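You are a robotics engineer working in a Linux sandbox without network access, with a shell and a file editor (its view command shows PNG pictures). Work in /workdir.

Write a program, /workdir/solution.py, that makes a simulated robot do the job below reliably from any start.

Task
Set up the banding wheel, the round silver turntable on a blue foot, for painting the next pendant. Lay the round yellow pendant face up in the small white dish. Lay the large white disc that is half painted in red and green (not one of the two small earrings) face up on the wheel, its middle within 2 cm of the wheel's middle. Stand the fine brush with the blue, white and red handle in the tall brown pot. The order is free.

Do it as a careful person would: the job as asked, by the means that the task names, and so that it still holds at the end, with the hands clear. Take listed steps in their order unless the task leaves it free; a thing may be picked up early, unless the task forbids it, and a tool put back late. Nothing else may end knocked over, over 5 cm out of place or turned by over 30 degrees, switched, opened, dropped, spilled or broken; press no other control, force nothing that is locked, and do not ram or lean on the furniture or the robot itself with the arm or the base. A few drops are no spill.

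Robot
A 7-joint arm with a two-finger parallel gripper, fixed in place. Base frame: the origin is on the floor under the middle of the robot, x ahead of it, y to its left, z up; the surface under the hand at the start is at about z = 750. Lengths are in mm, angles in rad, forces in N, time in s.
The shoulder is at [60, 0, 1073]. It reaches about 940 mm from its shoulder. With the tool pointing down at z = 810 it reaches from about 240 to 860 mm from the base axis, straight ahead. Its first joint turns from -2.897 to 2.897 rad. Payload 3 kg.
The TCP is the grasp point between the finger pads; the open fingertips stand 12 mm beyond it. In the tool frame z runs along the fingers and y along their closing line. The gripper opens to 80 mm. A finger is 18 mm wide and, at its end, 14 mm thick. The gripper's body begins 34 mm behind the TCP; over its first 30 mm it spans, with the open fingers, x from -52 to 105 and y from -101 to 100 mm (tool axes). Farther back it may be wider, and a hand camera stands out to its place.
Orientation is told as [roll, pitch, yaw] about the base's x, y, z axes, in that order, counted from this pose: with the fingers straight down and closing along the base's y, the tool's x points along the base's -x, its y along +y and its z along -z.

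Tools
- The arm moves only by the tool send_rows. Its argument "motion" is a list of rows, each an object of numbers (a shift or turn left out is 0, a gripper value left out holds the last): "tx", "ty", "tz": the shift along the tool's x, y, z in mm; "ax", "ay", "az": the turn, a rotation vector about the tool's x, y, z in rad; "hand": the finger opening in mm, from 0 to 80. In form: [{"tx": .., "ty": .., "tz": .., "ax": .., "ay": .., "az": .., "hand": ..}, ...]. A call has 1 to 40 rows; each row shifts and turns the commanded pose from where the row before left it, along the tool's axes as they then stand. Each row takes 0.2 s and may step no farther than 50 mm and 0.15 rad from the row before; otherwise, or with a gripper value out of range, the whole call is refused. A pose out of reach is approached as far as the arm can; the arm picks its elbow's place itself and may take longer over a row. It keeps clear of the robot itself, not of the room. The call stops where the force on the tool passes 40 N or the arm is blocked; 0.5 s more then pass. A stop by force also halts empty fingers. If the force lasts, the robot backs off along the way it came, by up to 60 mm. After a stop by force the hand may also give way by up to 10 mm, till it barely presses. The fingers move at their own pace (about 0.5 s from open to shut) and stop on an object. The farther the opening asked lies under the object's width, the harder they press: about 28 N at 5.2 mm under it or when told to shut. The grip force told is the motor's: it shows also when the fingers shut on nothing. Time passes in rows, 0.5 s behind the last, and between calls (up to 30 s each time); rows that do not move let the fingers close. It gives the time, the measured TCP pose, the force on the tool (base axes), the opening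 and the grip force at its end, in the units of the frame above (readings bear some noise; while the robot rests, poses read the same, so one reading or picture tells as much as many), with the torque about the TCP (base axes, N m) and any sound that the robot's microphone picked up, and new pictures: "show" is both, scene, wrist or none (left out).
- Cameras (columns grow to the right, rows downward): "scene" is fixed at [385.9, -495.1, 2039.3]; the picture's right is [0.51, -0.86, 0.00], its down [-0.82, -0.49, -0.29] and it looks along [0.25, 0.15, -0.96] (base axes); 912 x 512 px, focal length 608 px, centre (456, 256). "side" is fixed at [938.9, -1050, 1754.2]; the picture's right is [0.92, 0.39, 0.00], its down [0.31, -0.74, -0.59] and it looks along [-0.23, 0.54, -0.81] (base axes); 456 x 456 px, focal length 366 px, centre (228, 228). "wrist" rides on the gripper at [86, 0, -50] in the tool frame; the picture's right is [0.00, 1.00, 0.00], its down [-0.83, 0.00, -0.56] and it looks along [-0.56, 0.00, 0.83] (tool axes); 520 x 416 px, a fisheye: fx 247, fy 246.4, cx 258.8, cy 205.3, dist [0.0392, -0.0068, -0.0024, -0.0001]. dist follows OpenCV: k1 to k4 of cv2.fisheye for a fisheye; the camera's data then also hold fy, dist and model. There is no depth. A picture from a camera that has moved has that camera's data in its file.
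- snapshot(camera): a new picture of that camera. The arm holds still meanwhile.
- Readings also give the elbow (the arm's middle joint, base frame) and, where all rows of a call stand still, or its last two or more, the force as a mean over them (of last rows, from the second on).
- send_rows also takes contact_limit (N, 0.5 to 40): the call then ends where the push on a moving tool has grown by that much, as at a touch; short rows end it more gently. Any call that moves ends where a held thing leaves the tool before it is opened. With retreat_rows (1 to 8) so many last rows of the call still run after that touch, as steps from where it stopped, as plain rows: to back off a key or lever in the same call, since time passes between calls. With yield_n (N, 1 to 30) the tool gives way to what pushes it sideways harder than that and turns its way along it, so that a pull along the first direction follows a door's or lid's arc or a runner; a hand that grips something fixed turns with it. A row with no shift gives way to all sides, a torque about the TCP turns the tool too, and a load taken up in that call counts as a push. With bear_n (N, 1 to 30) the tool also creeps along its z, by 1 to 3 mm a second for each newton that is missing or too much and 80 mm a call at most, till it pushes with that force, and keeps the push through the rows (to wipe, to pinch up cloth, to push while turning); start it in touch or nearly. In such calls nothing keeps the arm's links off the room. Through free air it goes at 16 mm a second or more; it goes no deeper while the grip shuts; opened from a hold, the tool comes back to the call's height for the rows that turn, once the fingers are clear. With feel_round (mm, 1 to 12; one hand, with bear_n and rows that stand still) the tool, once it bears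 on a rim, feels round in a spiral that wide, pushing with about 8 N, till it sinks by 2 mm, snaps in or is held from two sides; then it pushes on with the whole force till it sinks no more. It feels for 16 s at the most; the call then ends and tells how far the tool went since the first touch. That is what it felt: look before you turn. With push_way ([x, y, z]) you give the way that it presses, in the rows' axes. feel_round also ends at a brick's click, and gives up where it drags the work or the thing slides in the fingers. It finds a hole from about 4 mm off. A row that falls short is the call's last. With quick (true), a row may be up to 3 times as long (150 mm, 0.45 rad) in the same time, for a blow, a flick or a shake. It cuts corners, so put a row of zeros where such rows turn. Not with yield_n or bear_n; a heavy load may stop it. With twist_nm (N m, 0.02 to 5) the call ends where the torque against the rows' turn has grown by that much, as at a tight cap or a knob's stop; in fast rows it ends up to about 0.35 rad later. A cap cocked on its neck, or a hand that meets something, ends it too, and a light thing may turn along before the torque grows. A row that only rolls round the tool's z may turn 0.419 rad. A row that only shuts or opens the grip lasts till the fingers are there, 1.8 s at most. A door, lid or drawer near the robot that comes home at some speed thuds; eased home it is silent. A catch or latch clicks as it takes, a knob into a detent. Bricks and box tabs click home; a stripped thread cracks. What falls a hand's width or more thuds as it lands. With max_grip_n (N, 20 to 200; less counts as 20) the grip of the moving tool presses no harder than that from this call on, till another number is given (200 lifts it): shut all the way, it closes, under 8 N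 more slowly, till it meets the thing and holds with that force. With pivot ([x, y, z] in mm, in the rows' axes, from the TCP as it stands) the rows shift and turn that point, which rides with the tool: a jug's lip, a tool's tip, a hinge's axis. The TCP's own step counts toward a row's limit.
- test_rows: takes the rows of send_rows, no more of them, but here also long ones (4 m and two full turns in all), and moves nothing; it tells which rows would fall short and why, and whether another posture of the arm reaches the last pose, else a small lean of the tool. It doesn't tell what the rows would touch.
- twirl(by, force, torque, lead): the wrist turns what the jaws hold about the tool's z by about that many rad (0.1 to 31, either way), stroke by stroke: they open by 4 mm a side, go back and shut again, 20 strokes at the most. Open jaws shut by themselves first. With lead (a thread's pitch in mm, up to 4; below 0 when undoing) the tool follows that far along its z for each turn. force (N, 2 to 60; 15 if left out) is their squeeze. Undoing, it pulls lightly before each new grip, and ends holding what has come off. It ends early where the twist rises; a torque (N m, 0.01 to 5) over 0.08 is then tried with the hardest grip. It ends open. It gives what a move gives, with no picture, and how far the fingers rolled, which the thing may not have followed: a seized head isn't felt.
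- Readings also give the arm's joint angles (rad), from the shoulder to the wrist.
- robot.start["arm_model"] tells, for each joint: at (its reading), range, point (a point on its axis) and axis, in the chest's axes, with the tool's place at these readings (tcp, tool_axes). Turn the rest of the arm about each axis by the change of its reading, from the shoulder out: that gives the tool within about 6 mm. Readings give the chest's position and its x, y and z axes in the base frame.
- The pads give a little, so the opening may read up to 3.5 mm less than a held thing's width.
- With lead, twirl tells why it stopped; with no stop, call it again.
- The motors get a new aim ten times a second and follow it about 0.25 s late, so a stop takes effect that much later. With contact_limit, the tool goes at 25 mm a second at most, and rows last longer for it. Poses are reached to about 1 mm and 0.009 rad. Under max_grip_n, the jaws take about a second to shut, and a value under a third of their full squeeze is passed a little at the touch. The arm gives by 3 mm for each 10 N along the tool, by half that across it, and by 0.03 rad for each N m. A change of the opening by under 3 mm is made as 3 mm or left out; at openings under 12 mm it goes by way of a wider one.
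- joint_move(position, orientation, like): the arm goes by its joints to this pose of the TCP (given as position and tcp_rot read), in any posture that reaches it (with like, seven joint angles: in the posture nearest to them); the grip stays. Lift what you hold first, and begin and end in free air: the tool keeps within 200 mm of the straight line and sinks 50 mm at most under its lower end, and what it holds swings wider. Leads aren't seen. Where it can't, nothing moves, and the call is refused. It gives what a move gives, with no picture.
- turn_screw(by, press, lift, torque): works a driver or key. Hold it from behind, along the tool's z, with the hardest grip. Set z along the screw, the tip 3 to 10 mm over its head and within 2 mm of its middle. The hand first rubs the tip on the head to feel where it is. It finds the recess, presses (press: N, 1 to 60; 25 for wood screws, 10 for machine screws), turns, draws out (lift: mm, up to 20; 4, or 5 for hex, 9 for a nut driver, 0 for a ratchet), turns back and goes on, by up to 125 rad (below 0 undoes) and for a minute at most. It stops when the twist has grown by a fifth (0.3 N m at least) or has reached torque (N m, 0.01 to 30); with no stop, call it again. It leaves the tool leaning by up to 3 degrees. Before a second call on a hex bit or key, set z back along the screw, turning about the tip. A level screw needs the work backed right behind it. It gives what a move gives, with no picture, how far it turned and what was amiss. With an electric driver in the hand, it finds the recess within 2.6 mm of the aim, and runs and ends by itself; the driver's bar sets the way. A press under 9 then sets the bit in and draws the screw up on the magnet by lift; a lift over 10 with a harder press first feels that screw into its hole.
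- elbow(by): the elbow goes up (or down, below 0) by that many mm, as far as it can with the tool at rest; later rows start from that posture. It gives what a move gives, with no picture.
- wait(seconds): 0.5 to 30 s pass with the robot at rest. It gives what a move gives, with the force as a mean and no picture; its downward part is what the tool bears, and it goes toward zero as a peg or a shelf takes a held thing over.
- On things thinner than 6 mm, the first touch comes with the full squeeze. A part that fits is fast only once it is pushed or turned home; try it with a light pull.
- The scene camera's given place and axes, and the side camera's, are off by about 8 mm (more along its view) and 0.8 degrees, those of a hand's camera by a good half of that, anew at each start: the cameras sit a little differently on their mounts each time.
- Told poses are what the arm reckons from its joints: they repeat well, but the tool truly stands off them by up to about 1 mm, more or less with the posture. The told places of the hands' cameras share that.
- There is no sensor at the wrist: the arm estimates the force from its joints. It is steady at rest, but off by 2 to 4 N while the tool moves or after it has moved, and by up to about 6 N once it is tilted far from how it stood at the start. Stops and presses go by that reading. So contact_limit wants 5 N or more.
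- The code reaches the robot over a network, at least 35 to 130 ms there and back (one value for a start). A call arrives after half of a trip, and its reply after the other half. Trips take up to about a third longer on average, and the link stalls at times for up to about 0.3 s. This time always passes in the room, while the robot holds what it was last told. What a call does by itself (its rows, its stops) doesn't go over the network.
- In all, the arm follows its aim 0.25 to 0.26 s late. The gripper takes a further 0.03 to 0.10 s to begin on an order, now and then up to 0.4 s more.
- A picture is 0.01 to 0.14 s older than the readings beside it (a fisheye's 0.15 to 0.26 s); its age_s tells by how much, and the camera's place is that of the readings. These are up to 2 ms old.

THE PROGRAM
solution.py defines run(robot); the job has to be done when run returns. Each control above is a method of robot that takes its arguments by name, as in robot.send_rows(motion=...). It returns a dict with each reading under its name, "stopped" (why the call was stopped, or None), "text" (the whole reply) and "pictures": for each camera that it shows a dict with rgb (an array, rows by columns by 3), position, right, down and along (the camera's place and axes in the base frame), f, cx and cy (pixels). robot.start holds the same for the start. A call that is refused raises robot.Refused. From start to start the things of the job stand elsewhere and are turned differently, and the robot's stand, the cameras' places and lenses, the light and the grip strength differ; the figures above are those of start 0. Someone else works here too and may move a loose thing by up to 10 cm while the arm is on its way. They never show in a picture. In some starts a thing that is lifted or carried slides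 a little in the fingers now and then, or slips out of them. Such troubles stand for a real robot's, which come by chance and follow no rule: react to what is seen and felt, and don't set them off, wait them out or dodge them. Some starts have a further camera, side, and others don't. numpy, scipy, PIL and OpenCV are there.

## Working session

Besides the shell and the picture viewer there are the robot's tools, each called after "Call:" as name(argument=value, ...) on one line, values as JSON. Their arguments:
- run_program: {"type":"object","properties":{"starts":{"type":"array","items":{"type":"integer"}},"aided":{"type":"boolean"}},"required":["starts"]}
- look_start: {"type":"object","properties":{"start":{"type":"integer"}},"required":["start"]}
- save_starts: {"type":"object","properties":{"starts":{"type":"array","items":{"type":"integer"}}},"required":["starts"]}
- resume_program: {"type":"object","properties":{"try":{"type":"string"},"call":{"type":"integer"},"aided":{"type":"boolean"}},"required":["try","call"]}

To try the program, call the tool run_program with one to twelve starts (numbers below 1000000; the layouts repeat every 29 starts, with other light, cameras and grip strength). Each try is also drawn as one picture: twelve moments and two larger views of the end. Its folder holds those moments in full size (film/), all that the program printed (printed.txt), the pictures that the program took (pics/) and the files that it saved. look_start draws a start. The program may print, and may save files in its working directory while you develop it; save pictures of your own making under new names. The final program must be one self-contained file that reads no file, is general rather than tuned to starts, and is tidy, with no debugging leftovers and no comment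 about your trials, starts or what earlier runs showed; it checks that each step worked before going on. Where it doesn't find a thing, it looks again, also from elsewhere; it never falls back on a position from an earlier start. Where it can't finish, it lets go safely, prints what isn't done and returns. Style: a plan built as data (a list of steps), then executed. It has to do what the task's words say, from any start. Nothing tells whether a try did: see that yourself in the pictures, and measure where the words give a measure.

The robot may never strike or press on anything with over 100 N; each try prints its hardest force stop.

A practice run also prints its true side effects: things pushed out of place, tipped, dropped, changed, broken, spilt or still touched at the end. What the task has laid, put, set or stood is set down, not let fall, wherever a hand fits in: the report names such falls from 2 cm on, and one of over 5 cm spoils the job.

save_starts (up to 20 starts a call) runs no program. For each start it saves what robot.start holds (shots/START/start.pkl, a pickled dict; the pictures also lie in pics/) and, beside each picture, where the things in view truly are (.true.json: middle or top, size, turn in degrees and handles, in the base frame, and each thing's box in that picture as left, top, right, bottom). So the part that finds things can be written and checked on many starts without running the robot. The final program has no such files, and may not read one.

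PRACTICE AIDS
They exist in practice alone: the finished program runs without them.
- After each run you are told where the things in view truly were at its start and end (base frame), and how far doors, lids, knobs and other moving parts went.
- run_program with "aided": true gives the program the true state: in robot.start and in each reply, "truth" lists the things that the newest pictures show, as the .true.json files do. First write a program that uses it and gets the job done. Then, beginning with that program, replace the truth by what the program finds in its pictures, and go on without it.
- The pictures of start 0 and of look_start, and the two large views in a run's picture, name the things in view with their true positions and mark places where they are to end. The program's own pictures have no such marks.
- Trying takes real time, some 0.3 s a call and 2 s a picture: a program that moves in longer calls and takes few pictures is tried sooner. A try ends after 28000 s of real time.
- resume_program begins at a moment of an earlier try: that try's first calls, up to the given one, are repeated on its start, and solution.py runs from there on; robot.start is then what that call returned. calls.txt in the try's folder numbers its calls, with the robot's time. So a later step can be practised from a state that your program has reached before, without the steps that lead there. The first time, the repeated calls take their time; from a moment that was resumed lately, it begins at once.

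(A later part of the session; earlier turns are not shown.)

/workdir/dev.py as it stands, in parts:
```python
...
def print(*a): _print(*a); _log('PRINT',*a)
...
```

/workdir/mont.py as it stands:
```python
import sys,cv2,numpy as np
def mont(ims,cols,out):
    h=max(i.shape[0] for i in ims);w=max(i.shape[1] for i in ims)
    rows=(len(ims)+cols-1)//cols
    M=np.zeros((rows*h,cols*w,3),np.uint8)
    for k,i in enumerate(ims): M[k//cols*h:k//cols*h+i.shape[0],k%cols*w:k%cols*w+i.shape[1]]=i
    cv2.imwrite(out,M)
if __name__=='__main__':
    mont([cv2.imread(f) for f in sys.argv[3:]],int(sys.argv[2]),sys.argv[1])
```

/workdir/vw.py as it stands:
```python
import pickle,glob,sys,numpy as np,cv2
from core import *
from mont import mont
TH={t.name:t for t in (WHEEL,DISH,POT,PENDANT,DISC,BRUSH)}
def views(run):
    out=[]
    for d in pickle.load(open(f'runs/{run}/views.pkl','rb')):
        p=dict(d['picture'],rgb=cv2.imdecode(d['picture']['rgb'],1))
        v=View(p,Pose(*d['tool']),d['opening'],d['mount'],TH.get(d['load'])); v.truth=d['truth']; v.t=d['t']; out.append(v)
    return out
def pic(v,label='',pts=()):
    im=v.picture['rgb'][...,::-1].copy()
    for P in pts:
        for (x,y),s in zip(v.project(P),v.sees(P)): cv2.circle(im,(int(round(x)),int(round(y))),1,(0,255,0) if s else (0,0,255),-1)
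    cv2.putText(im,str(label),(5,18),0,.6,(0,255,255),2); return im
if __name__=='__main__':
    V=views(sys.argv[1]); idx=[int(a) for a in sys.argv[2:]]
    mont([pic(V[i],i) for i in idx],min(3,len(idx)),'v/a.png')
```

```bash
cd /workdir && python3 - <<'E'
from vw import *
V=views('040_start127'); F={};Lst={}
for v in V:
    for n,t in v.truth.items(): F.setdefault(n,t); Lst[n]=t
print(sorted(F))
for n in F:
    a,b=(np.array(x[n].get('centre') or x[n].get('top')) for x in (F,Lst))
    if np.linalg.norm(a-b)>2 or F[n].get('tilt')!=Lst[n].get('tilt'): print(n,a,b,F[n].get('tilt'),Lst[n].get('tilt'))
print(F['yellow pendant'])
E
ls runs/040_start127 runs/040_start127/pics | head -40; sed -n 18,30p runs/040_start127/calls.txt; grep -l "^PRINT.*left the fingers" runs/*/log.txt | while read f; do grep -B1 "^PRINT.*left the fingers" $f | grep -v "PRINT\|^--" | grep -v "held thing left" | sed "s|^|$f|" | cut -c1-170; done
```

```text
['banding wheel', 'banding wheel base', 'banding wheel top', 'bangle stand', 'black paint jar lid', 'blue paint jar', 'blue paint jar lid', 'brush pot', 'cotton bud', 'daisy pendant', 'fine paint brush', 'flat paint brush', 'green paint jar', 'green paint jar lid', 'half-painted pendant', 'mixing dish', 'orange paint jar', 'orange paint jar lid', 'pencil', 'red and green earring', 'red and white earring', 'resin brush', 'round pendant blank', 'sanding block', 'square pendant blank', 'white paint jar', 'white paint jar lid', 'wooden liner brush', 'yellow paint jar', 'yellow paint jar lid', 'yellow pendant']
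yellow pendant [614. 185. 805.] [ 657. -236.  755.] 0 0
half-painted pendant [ 511. -230.  751.] [630. 211. 805.] 0 0
fine paint brush [ 636. -470.  753.] [ 535. -327.  835.] 0 64
{'name': 'yellow pendant', 'centre': [614.0, 185.0, 805.0], 'size': [56.0, 56.0, 3.0], 'yaw': -16.0, 'tilt': 0, 'foot_top_z': [804.0, 807.0]}
runs/040_start127:
calls.txt
film
film.png
log.txt
pics
printed.txt
solution.py
views.pkl

runs/040_start127/pics:
000_scene.json
000_scene.png
000_side.json
000_side.png
000_wrist.json
000_wrist.png
002_wrist.json
002_wrist.png
005_wrist.json
005_wrist.png
008_wrist.json
008_wrist.png
011_wrist.json
011_wrist.png
013_wrist.json
013_wrist.png
016_wrist.json
016_wrist.png
022_wrist.json
022_wrist.png
029_wrist.json
029_wrist.png
033_wrist.json
033_wrist.png
035_wrist.json
035_wrist.png
039_wrist.json
039_wrist.png
045_wrist.json
18 38.0 s send_rows
19 39.5 s send_rows
20 39.8 s test_rows
21 47.7 s send_rows
22 48.2 s send_rows
23 49.4 s send_rows
24 53.5 s send_rows
25 54.3 s send_rows
26 58.0 s send_rows
27 58.7 s send_rows
28 64.4 s send_rows
29 65.1 s send_rows
30 65.9 s test_rows
runs/038_start126/log.txt  t 116.4 40  [280.2 511.6 875.2] [111.   0.] w 54.5 0.0 F [0.1, -2.3, -0.5]   q3 0.796
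runs/040_start127/log.txt  t 47.7 37  [ 639.9 -142.2  878.2] [112.   0.] w 54.8 23.1 F [0.0, -0.6, -0.6]   q3 0.248
```

```bash
cd /workdir && cat runs/040_start127/pics/022_wrist.json | head -c 900; echo; ls runs/040_start127/pics | grep -i "^022"; python3 - <<'E'
import cv2
from mont import mont
mont([cv2.imread(f'runs/040_start127/pics/{n}_wrist.png') for n in ('022','025')],2,'v/a.png')
E
grep -A6 -B1 "t 116.4" runs/038_start126/log.txt | cut -c1-170; grep -h "held thing left" runs/0[34]*/log.txt | cut -c1-110 | head -50
```

```text
{"position": [541.6, 230.7, 902.2], "right": [0.5441, 0.839, 0.0021], "down": [0.6933, -0.451, 0.5622], "along": [0.4725, -0.3044, -0.827], "f": 247.0, "cx": 258.8, "cy": 205.3, "fy": 246.4, "dist": [0.0392, -0.0068, -0.0024, -0.0001], "model": "fisheye", "age_s": 0.204}
022_wrist.json
022_wrist.png
CHOOSE the banding wheel cost 13.4 rank 0 [332. 630. 816.] [112.   0.] stretch 600 
  t 116.4 40  [280.2 511.6 875.2] [111.   0.] w 54.5 0.0 F [0.1, -2.3, -0.5]   q3 0.796
PRINT Again (lay the half-painted disc on the wheel): the half-painted disc left the fingers
  t 117.6 1  [280.4 511.5 875.4] [111.  -0.] w 79.8 0.0 F [0.0, -1.7, -0.5]   q3 0.799
  t 121.8 18  [270.9 491.8 894.6] [-0. -0.] w 79.8 0.0 F [1.0, 0.5, 0.1]   q3 0.527
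LOOK 17
 spot half-painted disc (array([280.4, 510.4, 753. ]), 0.98, '', '')
 spot half-painted disc (array([280.4, 510.4, 753. ]), 0.98, '', '')
  t 117.6 37  [547.  258.3 876.7] [33. -0.] w 0.0 20.9 F [0.5, -0.6, 0.5] stopped in row 17: the held thing le
  t 151.8 30  [302.7 658.4 878.1] [34. -0.] w 0.0 21.3 F [1.1, -1.3, -0.2] stopped in row 30: the held thing l
  t 216.7 16  [ 632.2  107.8 1022.1] [-87.  70.] w 0.0 32.6 F [0.7, -0.7, -3.7] stopped in row 14: the held th
  t 62.3 8  [490.9 510.7 802.6] [94.  0.] w 0.0 17.3 F [-1.0, 1.3, 0.3] stopped in row 8: the held thing left 
  t 120.7 28  [367.8 595.  876.4] [34. -0.] w 0.0 17.9 F [-0.5, 1.5, -0.6] stopped in row 28: the held thing l
  t 140.5 5  [367.9 595.  833.3] [34.  0.] w 0.0 16.6 F [-0.2, 0.4, 1.0] stopped in row 5: the held thing left
  t 160.3 12  [368.5 593.2 876.6] [28. -0.] w 0.0 16.9 F [-0.6, 1.2, -0.3] stopped in row 10: the held thing l
  t 115.6 33  [335.  624.7 878.7] [34. -0.] w 0.0 14.1 F [0.6, -1.6, -1.8] stopped in row 33: the held thing l
  t 44.6 29  [387.8 561.7 877.2] [-9. -0.] w 0.0 0.1 F [0.2, 0.2, 0.0] stopped in row 11: the held thing left 
  t 116.5 27  [510.1 497.7 877.2] [-48.  -0.] w 0.0 19.0 F [1.2, 0.2, -0.3] stopped in row 21: the held thing 
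  t 98.6 37  [448.5 409.7 877. ] [120.   0.] w 0.0 18.6 F [0.4, 0.8, 0.6] stopped in row 27: the held thing le
  t 57.5 19  [602.2 521.  877.6] [54. -0.] w 0.0 24.2 F [-1.9, 0.8, -2.0] stopped in row 19: the held thing le
  t 91.6 31  [659.1 312.2 875.4] [23. -0.] w 0.0 23.6 F [1.5, 0.2, 0.6] stopped in row 13: the held thing left
  t 193.2 13 guard [365.1 595.9 821.4] [-77.  10.] w 1.2 0.1 F [-0.2, 1.5, 0.5] stopped in row 5: the held thi
  t 124.4 40  [461.8 254.3 877. ] [101.   0.] w 0.0 19.1 F [-1.2, 0.5, 0.7] stopped in row 28: the held thing 
  t 43.0 23  [446.7 559.5 876.8] [97. -0.] w 0.0 24.6 F [-0.8, -0.5, 1.1] stopped in row 16: the held thing le
  t 143.9 40  [434.2 293.5 879. ] [85.  0.] w 49.8 0.0 F [0.9, -0.1, -0.4] stopped in row 29: the held thing l
  t 179.0 40  [347.7 379.6 876.8] [64.  0.] w 0.0 25.2 F [0.0, -0.2, 0.4] stopped in row 23: the held thing le
  t 45.7 37  [469.2 -54.6 876.3] [89. -0.] w 0.0 24.8 F [0.6, 0.7, -0.6] stopped in row 27: the held thing lef
  t 81.1 14  [ 641.9 -145.6  877.9] [109.   9.] w 0.0 18.2 F [-0.5, 1.5, 1.4] stopped in row 13: the held thin
  t 166.4 40  [477.9 -94.8 877. ] [34.  0.] w 0.0 18.1 F [-0.7, -0.5, 0.3] stopped in row 25: the held thing l
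  t 44.9 27  [580.7 528.9 876.5] [55.  0.] w 0.0 34.3 F [-0.6, -0.3, -0.3] stopped in row 25: the held thing l
  t 128.1 40  [544.4 195.9 876.3] [76.  0.] w 0.0 34.4 F [0.3, 0.2, -0.8] stopped in row 23: the held thing le
  t 102.6 40  [536.8  33.9 877.2] [106.   0.] w 0.0 34.4 F [0.5, 0.0, 2.1] stopped in row 35: the held thing l
  t 96.6 40  [600.2 192.5 880.1] [179.  39.] w 14.7 0.1 F [-0.4, -0.2, 0.1] stopped in row 21: the held thing 
  t 133.0 35  [365.6 360.4 878.5] [117. -15.] w 0.0 23.6 F [1.3, 0.1, 2.2] stopped in row 27: the held thing l
  t 57.5 31  [395.8 612.3 877.4] [26.  0.] w 0.0 24.1 F [-0.5, 1.3, 1.5] stopped in row 11: the held thing lef
  t 78.1 33  [514.6 480.6 878.2] [94.  0.] w 0.0 27.1 F [-0.9, 1.6, 2.4] stopped in row 22: the held thing lef
  t 162.8 40  [555.1 196.8 876.5] [52. -0.] w 0.0 27.3 F [0.1, 0.7, 0.6] stopped in row 13: the held thing lef
  t 193.8 38  [510.1 230.3 877.1] [51. -0.] w 0.0 26.8 F [0.0, 0.9, 0.2] stopped in row 13: the held thing lef
  t 224.0 39  [537.2 215.  874.5] [35.  0.] w 12.8 0.7 F [-0.3, 0.0, 0.0] stopped in row 7: the held thing lef[ WARN:0@0.013] global loadsave.cpp:275 findDecoder imread_('runs/040_start127/pics/025_wrist.png'): can't open/read file: check file path/integrity
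Traceback (most recent call last):
  File "<stdin>", line 3, in <module>
  File "/workdir/mont.py", line 3, in mont
    h=max(i.shape[0] for i in ims);w=max(i.shape[1] for i in ims)
  File "/workdir/mont.py", line 3, in <genexpr>
    h=max(i.shape[0] for i in ims);w=max(i.shape[1] for i in ims)
          ^^^^^^^
AttributeError: 'NoneType' object has no attribute 'shape'
```

View /workdir/runs/040_start127/pics/022_wrist.png

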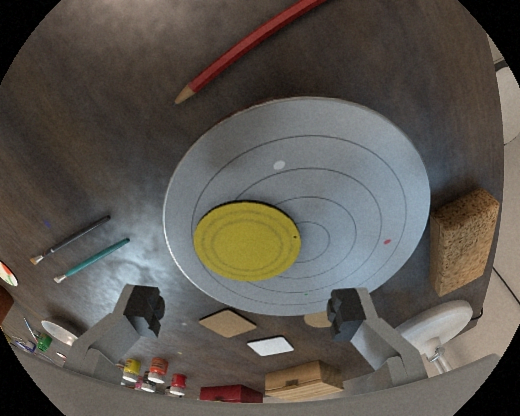

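View /workdir/runs/040_start127/pics/029_wrist.png

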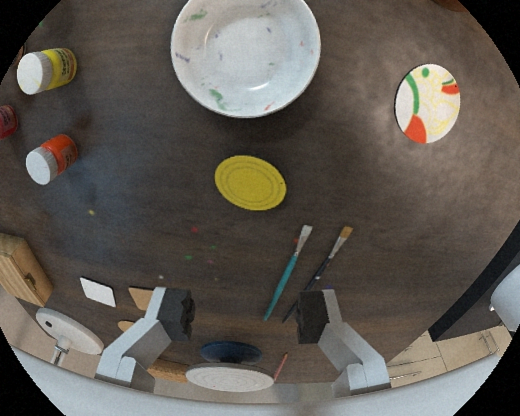

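```bash
cd /workdir && cat > solution.py <<'E'
def run(robot):
    print({k:robot.start[k] for k in ('t','width','gripper_force','stopped')})
    r=robot.wait(seconds=2); print(r['t'],r['width'])
    r=robot.send_rows(motion=[{'hand':80}]); print(r['t'],r['width'])
E
```

```text
(no output)
```

Call:
resume_program(try="runs/040_start127", call=22, aided=true)

```text
start 127: the program ran to its end; ended at 52 s after 2 calls; force stops 0; side effects: ring pendant was dropped, not set down; picture: runs/041_start127/film.png
truly, at the start (base frame, mm): yellow pendant middle [614.0, 185.0, 805.0], turned -16.0 degrees; mixing dish middle [657.0, -236.0, 763.0], turned -20.0 degrees; half-painted pendant middle [511.0, -230.0, 751.0], turned -100.0 degrees; banding wheel top top [630.0, 210.0, 804.0], turned -90.0 degrees; fine paint brush middle [636.0, -470.0, 753.0], turned 117.0 degrees; brush pot middle [523.0, -346.0, 797.0], turned 81.0 degrees; bangle stand middle [1022.0, -740.0, 865.0], turned -90.0 degrees; flat paint brush middle [555.0, -15.0, 754.0], turned -98.0 degrees; banding wheel middle [630.0, 210.0, 798.0], turned to -0.0 degrees (shut 0.0, open 360.0); resin brush middle [588.0, -15.0, 753.0], turned -94.0 degrees
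truly, at the end (base frame, mm): yellow pendant middle [641.0, -138.0, 751.0], turned 114.0 degrees; mixing dish middle [657.0, -236.0, 763.0], turned -20.0 degrees; half-painted pendant middle [511.0, -230.0, 751.0], turned -100.0 degrees; banding wheel top top [630.0, 210.0, 804.0], turned -86.0 degrees; fine paint brush middle [636.0, -470.0, 753.0], turned 117.0 degrees; brush pot middle [523.0, -346.0, 797.0], turned 81.0 degrees; bangle stand middle [1022.0, -740.0, 865.0], turned -90.0 degrees; resin brush middle [588.0, -15.0, 753.0], turned -94.0 degrees; orange paint jar lid middle [814.0, -147.0, 785.0], turned -124.0 degrees; flat paint brush middle [555.0, -15.0, 754.0], turned -98.0 degrees; yellow paint jar lid middle [805.0, -222.0, 785.0], turned -68.0 degrees; orange paint jar middle [814.0, -147.0, 768.0], turned -124.0 degrees; yellow paint jar middle [805.0, -222.0, 768.0], turned -68.0 degrees; white paint jar lid middle [822.0, -295.0, 785.0], turned -98.0 degrees; square pendant blank middle [750.0, 60.0, 752.0], turned -84.0 degrees; white paint jar middle [822.0, -295.0, 768.0], turned -98.0 degrees
truly, parts that move: banding wheel turns from 0 (shut) to 360 (open) degrees: -0 at the start, -0.1 to 3.6 on the way, 3.6 at the end
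{'t': 48.2, 'width': 12.4, 'gripper_force': 0.2, 'stopped': 'stopped in row 1: the held thing left the tool; the commanded pose is now the measured one'}
50.8 0.0
51.9 79.6
```

Call:
resume_program(try="runs/040_start127", call=23, aided=true)

```text
start 127: the program ran to its end; ended at 53 s after 2 calls; force stops 0; side effects: ring pendant was dropped, not set down; picture: runs/042_start127/film.png
truly, at the start (base frame, mm): yellow pendant middle [614.0, 185.0, 805.0], turned -16.0 degrees; mixing dish middle [657.0, -236.0, 763.0], turned -20.0 degrees; half-painted pendant middle [511.0, -230.0, 751.0], turned -100.0 degrees; banding wheel top top [630.0, 210.0, 804.0], turned -90.0 degrees; fine paint brush middle [636.0, -470.0, 753.0], turned 117.0 degrees; brush pot middle [523.0, -346.0, 797.0], turned 81.0 degrees; bangle stand middle [1022.0, -740.0, 865.0], turned -90.0 degrees; flat paint brush middle [555.0, -15.0, 754.0], turned -98.0 degrees; banding wheel middle [630.0, 210.0, 798.0], turned to -0.0 degrees (shut 0.0, open 360.0); resin brush middle [588.0, -15.0, 753.0], turned -94.0 degrees
truly, at the end (base frame, mm): yellow pendant middle [641.0, -138.0, 751.0], turned 114.0 degrees; mixing dish middle [657.0, -236.0, 763.0], turned -20.0 degrees; half-painted pendant middle [511.0, -230.0, 751.0], turned -100.0 degrees; banding wheel top top [630.0, 210.0, 804.0], turned -86.0 degrees; fine paint brush middle [636.0, -470.0, 753.0], turned 117.0 degrees; brush pot middle [523.0, -346.0, 797.0], turned 81.0 degrees; bangle stand middle [1022.0, -740.0, 865.0], turned -90.0 degrees; resin brush middle [588.0, -15.0, 753.0], turned -94.0 degrees; orange paint jar lid middle [814.0, -147.0, 785.0], turned -124.0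 degrees; flat paint brush middle [555.0, -15.0, 754.0], turned -98.0 degrees; yellow paint jar lid middle [805.0, -222.0, 785.0], turned -68.0 degrees; orange paint jar middle [814.0, -147.0, 768.0], turned -124.0 degrees; yellow paint jar middle [805.0, -222.0, 768.0], turned -68.0 degrees; white paint jar lid middle [822.0, -295.0, 785.0], turned -98.0 degrees; square pendant blank middle [750.0, 60.0, 752.0], turned -84.0 degrees; white paint jar middle [822.0, -295.0, 768.0], turned -98.0 degrees
truly, parts that move: banding wheel turns from 0 (shut) to 360 (open) degrees: -0 at the start, -0 to -0 on the way, -0 at the end
{'t': 49.4, 'width': 79.6, 'gripper_force': 0.2, 'stopped': None}
51.9 79.6
52.6 79.6
```

```bash
cd /workdir; ls; cat mk.sh; wc -l src/*
```

```text
an.py
core.py
core_old.py
dev.py
ds.py
e1.py
ed.py
exp1.py
exp2.py
exp3.py
exp4.py
exp5.py
exp6.py
exp7.py
exp8.py
exp9.py
geo.py
held.pkl
ik.py
lib0.py
mk.sh
mont.py
pics
runs
shots
solution.py
src
start0
t1.py
t10.py
t11.py
t12.py
t13.py
t14.py
t15.py
t16.py
t17.py
t18.py
t19.py
t2.py
t20.py
t21.py
t22.py
t23.pkl
t23.py
t24.py
t25.py
t26.py
t27.py
t3.py
t4.py
t5.py
t6.py
t7.py
t8.py
t9.py
tab.py
there.pkl
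v
vw.py
cat src/a_head.py src/c_pose.py src/b_vision.py $(ls src/[d-y]_*.py 2>/dev/null) > core.py
if [ "$1" = dev ]; then cat core.py dev.py > solution.py; fi
if [ "$1" = final ]; then cp core.py solution.py; fi
   59 src/a_head.py
  341 src/b_vision.py
   45 src/c_pose.py
  158 src/d_brush.py
   48 src/e_clutter.py
  141 src/f_arm.py
  216 src/g_bench.py
  345 src/h_job.py
 1353 total
```

```bash
cd /workdir; cat src/h_job.py
```

```text
# ------------------------------------------------------------------------------------------------ the job

IN_DISH, ON_WHEEL = 14.0, 12.0    # how far from its holder's middle a pendant may lie
HOVER = 14.0                      # how high over its holder a pendant comes in


def yaws_at(point):
    """The yaws that the wrist allows above this point, each with a small cost for being near its limits."""
    return [(0.3 * (turn - 0.6) ** 2, bearing(point) + turn) for turn in np.arange(-1.8, 3.4, 0.15)]


def pinch(point, ground, yaw, tilt):
    """The pose at which the fingertips touch the ground on both sides of a point."""
    nip = Pose(np.zeros(3), yaw, tilt).to_base(NIP - [6 * np.sign(tilt), 0, 0])
    return Pose(at_height(point - nip, ground + 0.5 + 12 * np.cos(tilt) + 9 * abs(np.sin(tilt))), yaw, tilt)


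def holding(point, yaw, tilt):
    """The pose at which the fingertips hold a thin thing at this point."""
    return Pose(point - Pose(np.zeros(3), yaw, tilt).to_base(NIP), yaw, tilt)


def brush_pinch(centre, along, place, tilt, reverse=False):
    """The pinch at a place on the lying brush, with the camera toward the bristles unless reversed."""
    point = centre + place * along
    yaw = wrap(angle_of(along if reverse else -along), bearing(point) - 2.35)
    return pinch(point, centre[2] - BRUSH.height, yaw, tilt)


# Grips on the brush as (cost, place, tilt, reverse). Only those near the ferrule let the handle reach the pot's
# floor; the others serve to shift the brush to where the hand has room for such a grip.
STANDING_GRIPS = [(abs(place - 52) / 6 + 10 * abs(tilt + 0.2), place, tilt, False)
                  for place in (46, 52, 57) for tilt in (-0.1, -0.2, -0.28)]
SHIFTING_GRIPS = [(14 + abs(place) / 25 + 6 * abs(tilt), place, tilt, reverse) for reverse in (False, True)
                  for place in range(-65, 60, 8) for tilt in (-0.2, 0.0, 0.2, 0.35, 0.5)]


class Job(Bench):
    """The steps of the job and their checks."""

    def __init__(self, robot):
        super().__init__(robot)
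        self.measured = False
        self.taken_from = None
        self.level_tilt = 0.0    # the hand's tilt at which the held pendant lies level
        self.brush_fell = False

    def measure_wheel(self):
        """Finds the wheel, and from three views of its edge how the wrist camera truly sits."""
        centre = self.locate(WHEEL).centre
        views = [self.view, self.look_at(centre + 45 * UP, -1.3), self.look_at(centre - 15 * UP, 1.4)]
        sightings = [self.spot(view, WHEEL, centre) for view in views]
        if None in sightings:
            raise Trouble("the wheel's edge does not show")
        mount_error, centre, misfit = fit_mount(views, [sighting.edge for sighting in sightings], centre)
        self.measured = misfit < 1.0
        if self.measured:
            self.mount_error, self.known[WHEEL] = mount_error, Sighting(centre, 1.0)

    def pick_up(self, thing, sighting, grasp):
        """Goes down on the thing, sees that it is still there, and grips it."""
        self.travel(grasp)
        self.arm.set_fingers(thing.opening)
        seen_here_before = any(apart(failed.point, grasp.point) < 30 for failed in self.failed_grasps)
        self.failed_grasps.append(grasp)
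        if self.arm.lower(grasp.shifted(35 * UP)) > 4:
            raise Trouble(f"the hand met something above the {thing.name}")
        now = self.spot(self.look(), thing, sighting.centre)
        if not (apart(now.centre, sighting.centre) < 9 if now else seen_here_before):
            raise Trouble(f"the {thing.name} does not show where it was")
        if self.arm.lower(grasp, beyond=4) > 2:
            raise Trouble(f"the hand met something beside the {thing.name}")
        self.arm.grip(thing)
        self.taken_from, self.failed_grasps = grasp, []

    def put_down(self, pose):
        self.travel(pose)
        self.set_down(pose)

    def set_down(self, pose):
        """Lowers the load onto the bare surface at this pose and lets go."""
        self.arm.lower(pose, beyond=4)
        self.let_go(self.arm.load.opening)

    def let_go(self, opening):
        self.arm.set_fingers(opening)
        self.travel(self.arm.pose)

    def take_flat(self, thing, sighting, clutter):
        """Picks up a pendant by its edge.

        On the wheel the fingers close along a spoke, so that it does not turn; on a leaning pendant they close
        about along its level diameter.
        """
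        under = WHEEL if sighting.centre[2] > WHEEL_TOP else None
        spoke = sighting.centre - self.known[WHEEL].centre if under else np.zeros(3)
        options = []
        for cost, yaw in yaws_at(sighting.centre):
            slope = abs(heading(yaw) @ sighting.tip)
            ground = max(self.ground(sighting.centre), sighting.centre[2] - thing.height - thing.radius * slope - 3)
            cost += abs(heading(yaw) @ spoke) / 4 + (slope / 0.09) ** 2
            for tilt in (0.0, -0.15, -0.27, 0.15, 0.3, 0.4, 0.48, 0.54, 0.6, 0.68):
                grasp = pinch(sighting.centre, ground, yaw, tilt)
                level_tilt = tilt - heading(yaw + np.pi / 2) @ sighting.tip
                options.append((cost + 6 * (abs(tilt) + abs(level_tilt)) + 40 * max(0.0, -0.27 - level_tilt)
                                + self.rate(grasp, thing.opening, clutter, under), grasp, level_tilt))
        grasp, self.level_tilt = self.choose(options, f"the {thing.name}")
        self.pick_up(thing, sighting, grasp)

    def layings(self, holder, opening, leans, stand_offs):
        """Options for the pose that sets the held pendant on the holder's middle, with the shift to come in from."""
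        centre = self.known[holder].centre
        for (cost, yaw), (ahead, left) in product(yaws_at(centre), stand_offs):
            beside = ahead * heading(yaw) + left * heading(yaw + np.pi / 2) + (WHEEL_TOP - centre[2] + HOVER) * UP
            cost += self.route(self.arm.pose.point, centre + beside)[0]
            for lean in leans:
                pose = pinch(centre, centre[2], yaw, self.level_tilt + lean)
                rating = sum(self.rate(pose.shifted(share * beside), opening, None, holder) for share in (0, 0.5, 1))
                yield cost + 20 * abs(lean) + rating, pose, beside

    def lay_flat(self, thing, holder, spread, leans, stand_offs):
        """Sets the held pendant down on the middle of the holder, leaning it by one of leans if need be.

        The hand first looks from one of the stand-offs (ahead, to the left), and comes in low from there.
        """
        opening = 2 * thing.radius + spread
        for _ in range(5):
            centre = self.known[holder].centre
            pose, beside = self.choose(self.layings(holder, opening, leans, stand_offs), f"the {holder.name}")
            self.travel(pose.shifted(beside))
            now = self.spot(self.look(), holder, centre) or self.locate(holder)
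            if apart(now.centre, centre) > 8 or apart(self.arm.pose.point, pose.point + beside) > 8:
                continue
            pose = pose.shifted(now.centre - centre)
            self.arm.move(pose.shifted(beside), pose.shifted(HOVER * UP))
            if (rim_is_there(self.look(), holder, now.centre) and -8 < self.arm.lower(pose, beyond=9) < 10
                    and rim_is_there(self.look(), holder, now.centre)):
                self.let_go(opening)
                self.known[thing] = Sighting(now.centre, 0.0)
                return
        raise Trouble(f"the {thing.name} could not be set down on the {holder.name}")

    def turn_over(self, thing):
        """Draws the held pendant, front edge dipped, over the wheel's rim, which swivels it between the pads."""
        centre, rim = self.known[WHEEL].centre, WHEEL.radius
        marks = ((rim + thing.radius + 8, 12, 0.7), (rim + 0.75 * thing.radius, 12, 0.7), (rim, 19, 0.7),
                 (rim - 30, 19, 0.7), (0, HOVER, 0.0))
        options = []
        for cost, yaw in yaws_at(centre):
            way = [holding(centre - short * heading(yaw) + above * UP, yaw, tilt) for short, above, tilt in marks]
            options.append((cost + sum(self.rate(pose, thing.opening, None, WHEEL) for pose in way), *way))
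        first, *sweep = self.choose(options, "the wheel's rim")
        self.travel(first)
        if self.arm.lower(first) > 3 or not all(self.arm.send(self.arm.rows([pose], 4.0, 0.06), contact_limit=15)
                                                for pose in sweep):
            raise Trouble(f"the {thing.name} caught on the wheel")
        self.set_down(pinch(centre, WHEEL_TOP, first.yaw, 0.0))
        self.known[thing] = Sighting(centre, 0.0)

    def survey_face_up(self, thing):
        """Surveys a pendant; one that fell on its face is first turned over onto the wheel."""
        for _ in range(3):
            sighting, clutter = self.survey(thing)
            if sighting.face_up:
                return sighting, clutter
            self.take_flat(thing, sighting, clutter)
            self.turn_over(thing)
        raise Trouble(f"the {thing.name} still lies face down")

    def lay_pendant(self):
        pendant, clutter = self.survey_face_up(PENDANT)
        if apart(pendant.centre, self.known[DISH].centre) > IN_DISH:
            self.take_flat(PENDANT, pendant, clutter)
            self.lay_flat(PENDANT, DISH, spread=6, leans=(0.0, -0.15, 0.15, -0.3, 0.3), stand_offs=[(95, 0)])

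    def lay_disc(self):
        if PENDANT in self.known and self.ground(self.known[PENDANT].centre) == WHEEL_TOP:
            raise Trouble("the wheel is not free")
        disc, clutter = self.survey_face_up(DISC)
        to_middle = at_height(self.known[WHEEL].centre - disc.centre, 0)
        if np.linalg.norm(to_middle) < ON_WHEEL:
            return
        self.take_flat(DISC, disc, clutter)
        if disc.centre[2] > WHEEL_TOP:
            self.arm.move(self.taken_from.shifted(HOVER * UP), self.taken_from.shifted(to_middle + HOVER * UP))
            self.set_down(self.taken_from.shifted(to_middle))
            self.known[DISC] = Sighting(disc.centre + to_middle, 0.0)
        else:
            self.lay_flat(DISC, WHEEL, spread=12, leans=(0.0,), stand_offs=[(50, 115), (50, -115)])

    def lies_on(self, thing, holder, within):
        """Whether the thing shows its painted face in the middle of the holder."""
        for view in self.views_of(holder):
            centre = self.known[holder].centre
            sighting = self.spot(view, thing, centre)
            if sighting:
                return sighting.face_up and apart(sighting.centre, centre) < within
        return False

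    def take_brush(self):
        """Picks up the brush near its ferrule, if need be after shifting it; returns the place held."""
        for _ in range(3):
            brush, clutter = self.survey(BRUSH)
            options = []
            for cost, *grip in STANDING_GRIPS + SHIFTING_GRIPS:
                grasp = brush_pinch(brush.centre, brush.along, *grip)
                options.append((cost + self.rate(grasp, BRUSH.opening, clutter, WHEEL), grasp, (cost, *grip)))
            grasp, grip = self.choose(options, "the brush")
            self.hang = 0.0
            if grip in STANDING_GRIPS:
                self.pick_up(BRUSH, brush, grasp)
                return grip[1]
            rest, self.known[BRUSH] = self.choose(self.brush_rests(brush, clutter, grip[1:]), "a free place")
            self.pick_up(BRUSH, brush, grasp)
            self.put_down(rest)
        raise Trouble("the brush lies where the hand cannot take it by its front end")

    def brush_rests(self, brush, clutter, grip):
        """Options for laying the brush, held by this grip, on bare table nearby with room for a standing grip."""
        rests = [Sighting(centre, 0.0, along=heading(bearing(centre) + np.pi + turn))
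                 for centre in level_grid(at_height(brush.centre, TABLE + BRUSH.height), 160, 20).reshape(-1, 3)
                 for turn in np.linspace(-1.5, 1.5, 7)]
        taken = clutter.at(np.array([BRUSH.footprint(rest, 14) for rest in rests])).sum(1)
        costs = 2 * taken + [apart(rest.centre, brush.centre) / 40 for rest in rests]
        for index in np.argsort(costs)[:400]:
            rest = rests[index]
            if self.room_for(BRUSH.footprint(rest, 14)) > 15:
                pose, regrasp = (brush_pinch(rest.centre, rest.along, *each) for each in (grip, (52, -0.2)))
                yield (costs[index] + sum(self.rate(each, BRUSH.opening + 6, clutter) for each in (pose, regrasp)),
                       pose, rest)

    def insertions(self, pot, held):
        """Options for the pose at which the handle's end stands on the pot's floor and the brush leans a little."""
        for _, yaw in yaws_at(pot):
            for lean in (0.15, 0.25, 0.35, 0.0, -0.15, -0.3):
                pose = Pose(np.zeros(3), yaw, np.pi / 2 - lean - held.droop)
                foot = at_height(pot, TABLE + FLOOR) + heading(yaw) * POT.height * np.tan(lean) / 2
                pose = pose.shifted(foot - pose.to_base(held.end))
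                turn = yaw - bearing(pot)
                cost = 12 * abs(lean - 0.15) + 4 * pose.tilt * min(abs(turn + 1.6), abs(turn - 2.3) + 0.3)
                if -0.05 < pose.tilt < 1.3:
                    yield cost + self.rate(pose, 30), pose

    def stand_brush(self):
        """Turns the brush upright short of the pot, looks at both, and stands it on the pot's floor."""
        fell, self.brush_fell = self.brush_fell, False
        if fell and self.brush_stands():
            return
        held = HeldBrush(self.take_brush(), -self.taken_from.tilt)
        self.hang, aimed = BRUSH.half_length + held.place + NIP[2], False
        for _ in range(8):
            centre, end = self.known[POT].centre, held.end
            pose, = self.choose(self.insertions(centre, held), "the pot")
            above = pose.shifted(centre + 30 * UP - pose.to_base(end))
            if not aimed:
                self.travel(above.shifted(120 * heading(pose.yaw)).drawn_in(max(570, apart(centre, SHOULDER) - 130)))
                held.watch(self.look())
                aimed = self.spot(self.view, POT, centre) or self.locate(POT)
                continue
            self.travel(above)
            held.watch(self.look())
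            if np.linalg.norm(held.end - end) > 15:
                continue
            aimed = (pot_is_there(self.view, centre) and self.arm.lower(pose, beyond=9) < 25
                     and pot_is_there(self.look(), centre))
            if aimed:
                self.arm.set_fingers(30)
                self.skyline = TABLE + FLOOR + 2 * BRUSH.half_length
                self.arm.move(self.arm.pose.shifted(-80 * pose.axes[:, 2]))
                return
        raise Trouble("the brush could not be stood in the pot")

    def brush_stands(self):
        return any(brush_stands_in(view, self.known[POT].centre) for view in self.views_of(POT))

    def note_fall(self, thing):
        self.known[thing] = Sighting(at_height(self.arm.pose.point, TABLE), 0.0)
        if thing is BRUSH:
            self.brush_fell = True
        else:
            self.fallen.add(thing)

    def back_off(self, goal=None):
        """Lays any load back where it came from, and lifts the hand clear or takes it to the goal."""
        try:
            if self.arm.load:
                self.put_down(self.taken_from)
            self.travel(goal or self.arm.pose)
        except (Trouble, self.robot.Refused) as trouble:
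            print(f"While backing off: {trouble}")
            if isinstance(trouble, Slip):
                self.note_fall(trouble.thing)

    def carry_out(self, step):
        """Does the step till its check holds or patience runs out; tells whether it holds."""
        patience = 12
        while patience > 0:
            patience -= 1
            try:
                step.do(self)
                if step.holds(self):
                    return True
                print(f"Again ({step.what}): the check failed")
            except (Trouble, self.robot.Refused) as trouble:
                print(f"Again ({step.what}): {trouble}")
                if isinstance(trouble, Missing):
                    patience -= 4
                if isinstance(trouble, Slip):
                    self.note_fall(trouble.thing)
                self.back_off()
        return False

    def still_holds(self, step):
        try:
            return step.holds(self)
        except (Trouble, self.robot.Refused):
            self.back_off()
            return False


@dataclass(frozen=True)
class Step:
    what: str
    do: Callable
    holds: Callable


PLAN = [
    Step("measure the wheel", Job.measure_wheel, lambda job: job.measured),
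    Step("find the dish", lambda job: job.locate(DISH), lambda job: DISH in job.known),
    Step("find the pot", lambda job: job.locate(POT), lambda job: POT in job.known),
    Step("lay the yellow pendant in the dish", Job.lay_pendant, lambda job: job.lies_on(PENDANT, DISH, IN_DISH)),
    Step("lay the half-painted disc on the wheel", Job.lay_disc, lambda job: job.lies_on(DISC, WHEEL, ON_WHEEL)),
    Step("stand the fine brush in the pot", Job.stand_brush, Job.brush_stands),
]


def run(robot):
    job = Job(robot)
    done = [job.carry_out(step) for step in PLAN]
    done = [worked and (job.still_holds(step) or job.carry_out(step)) for step, worked in zip(PLAN, done)]
    job.back_off(job.home)
    for step, worked in zip(PLAN, done):
        if not worked:
            print(f"Not done: {step.what}")
```

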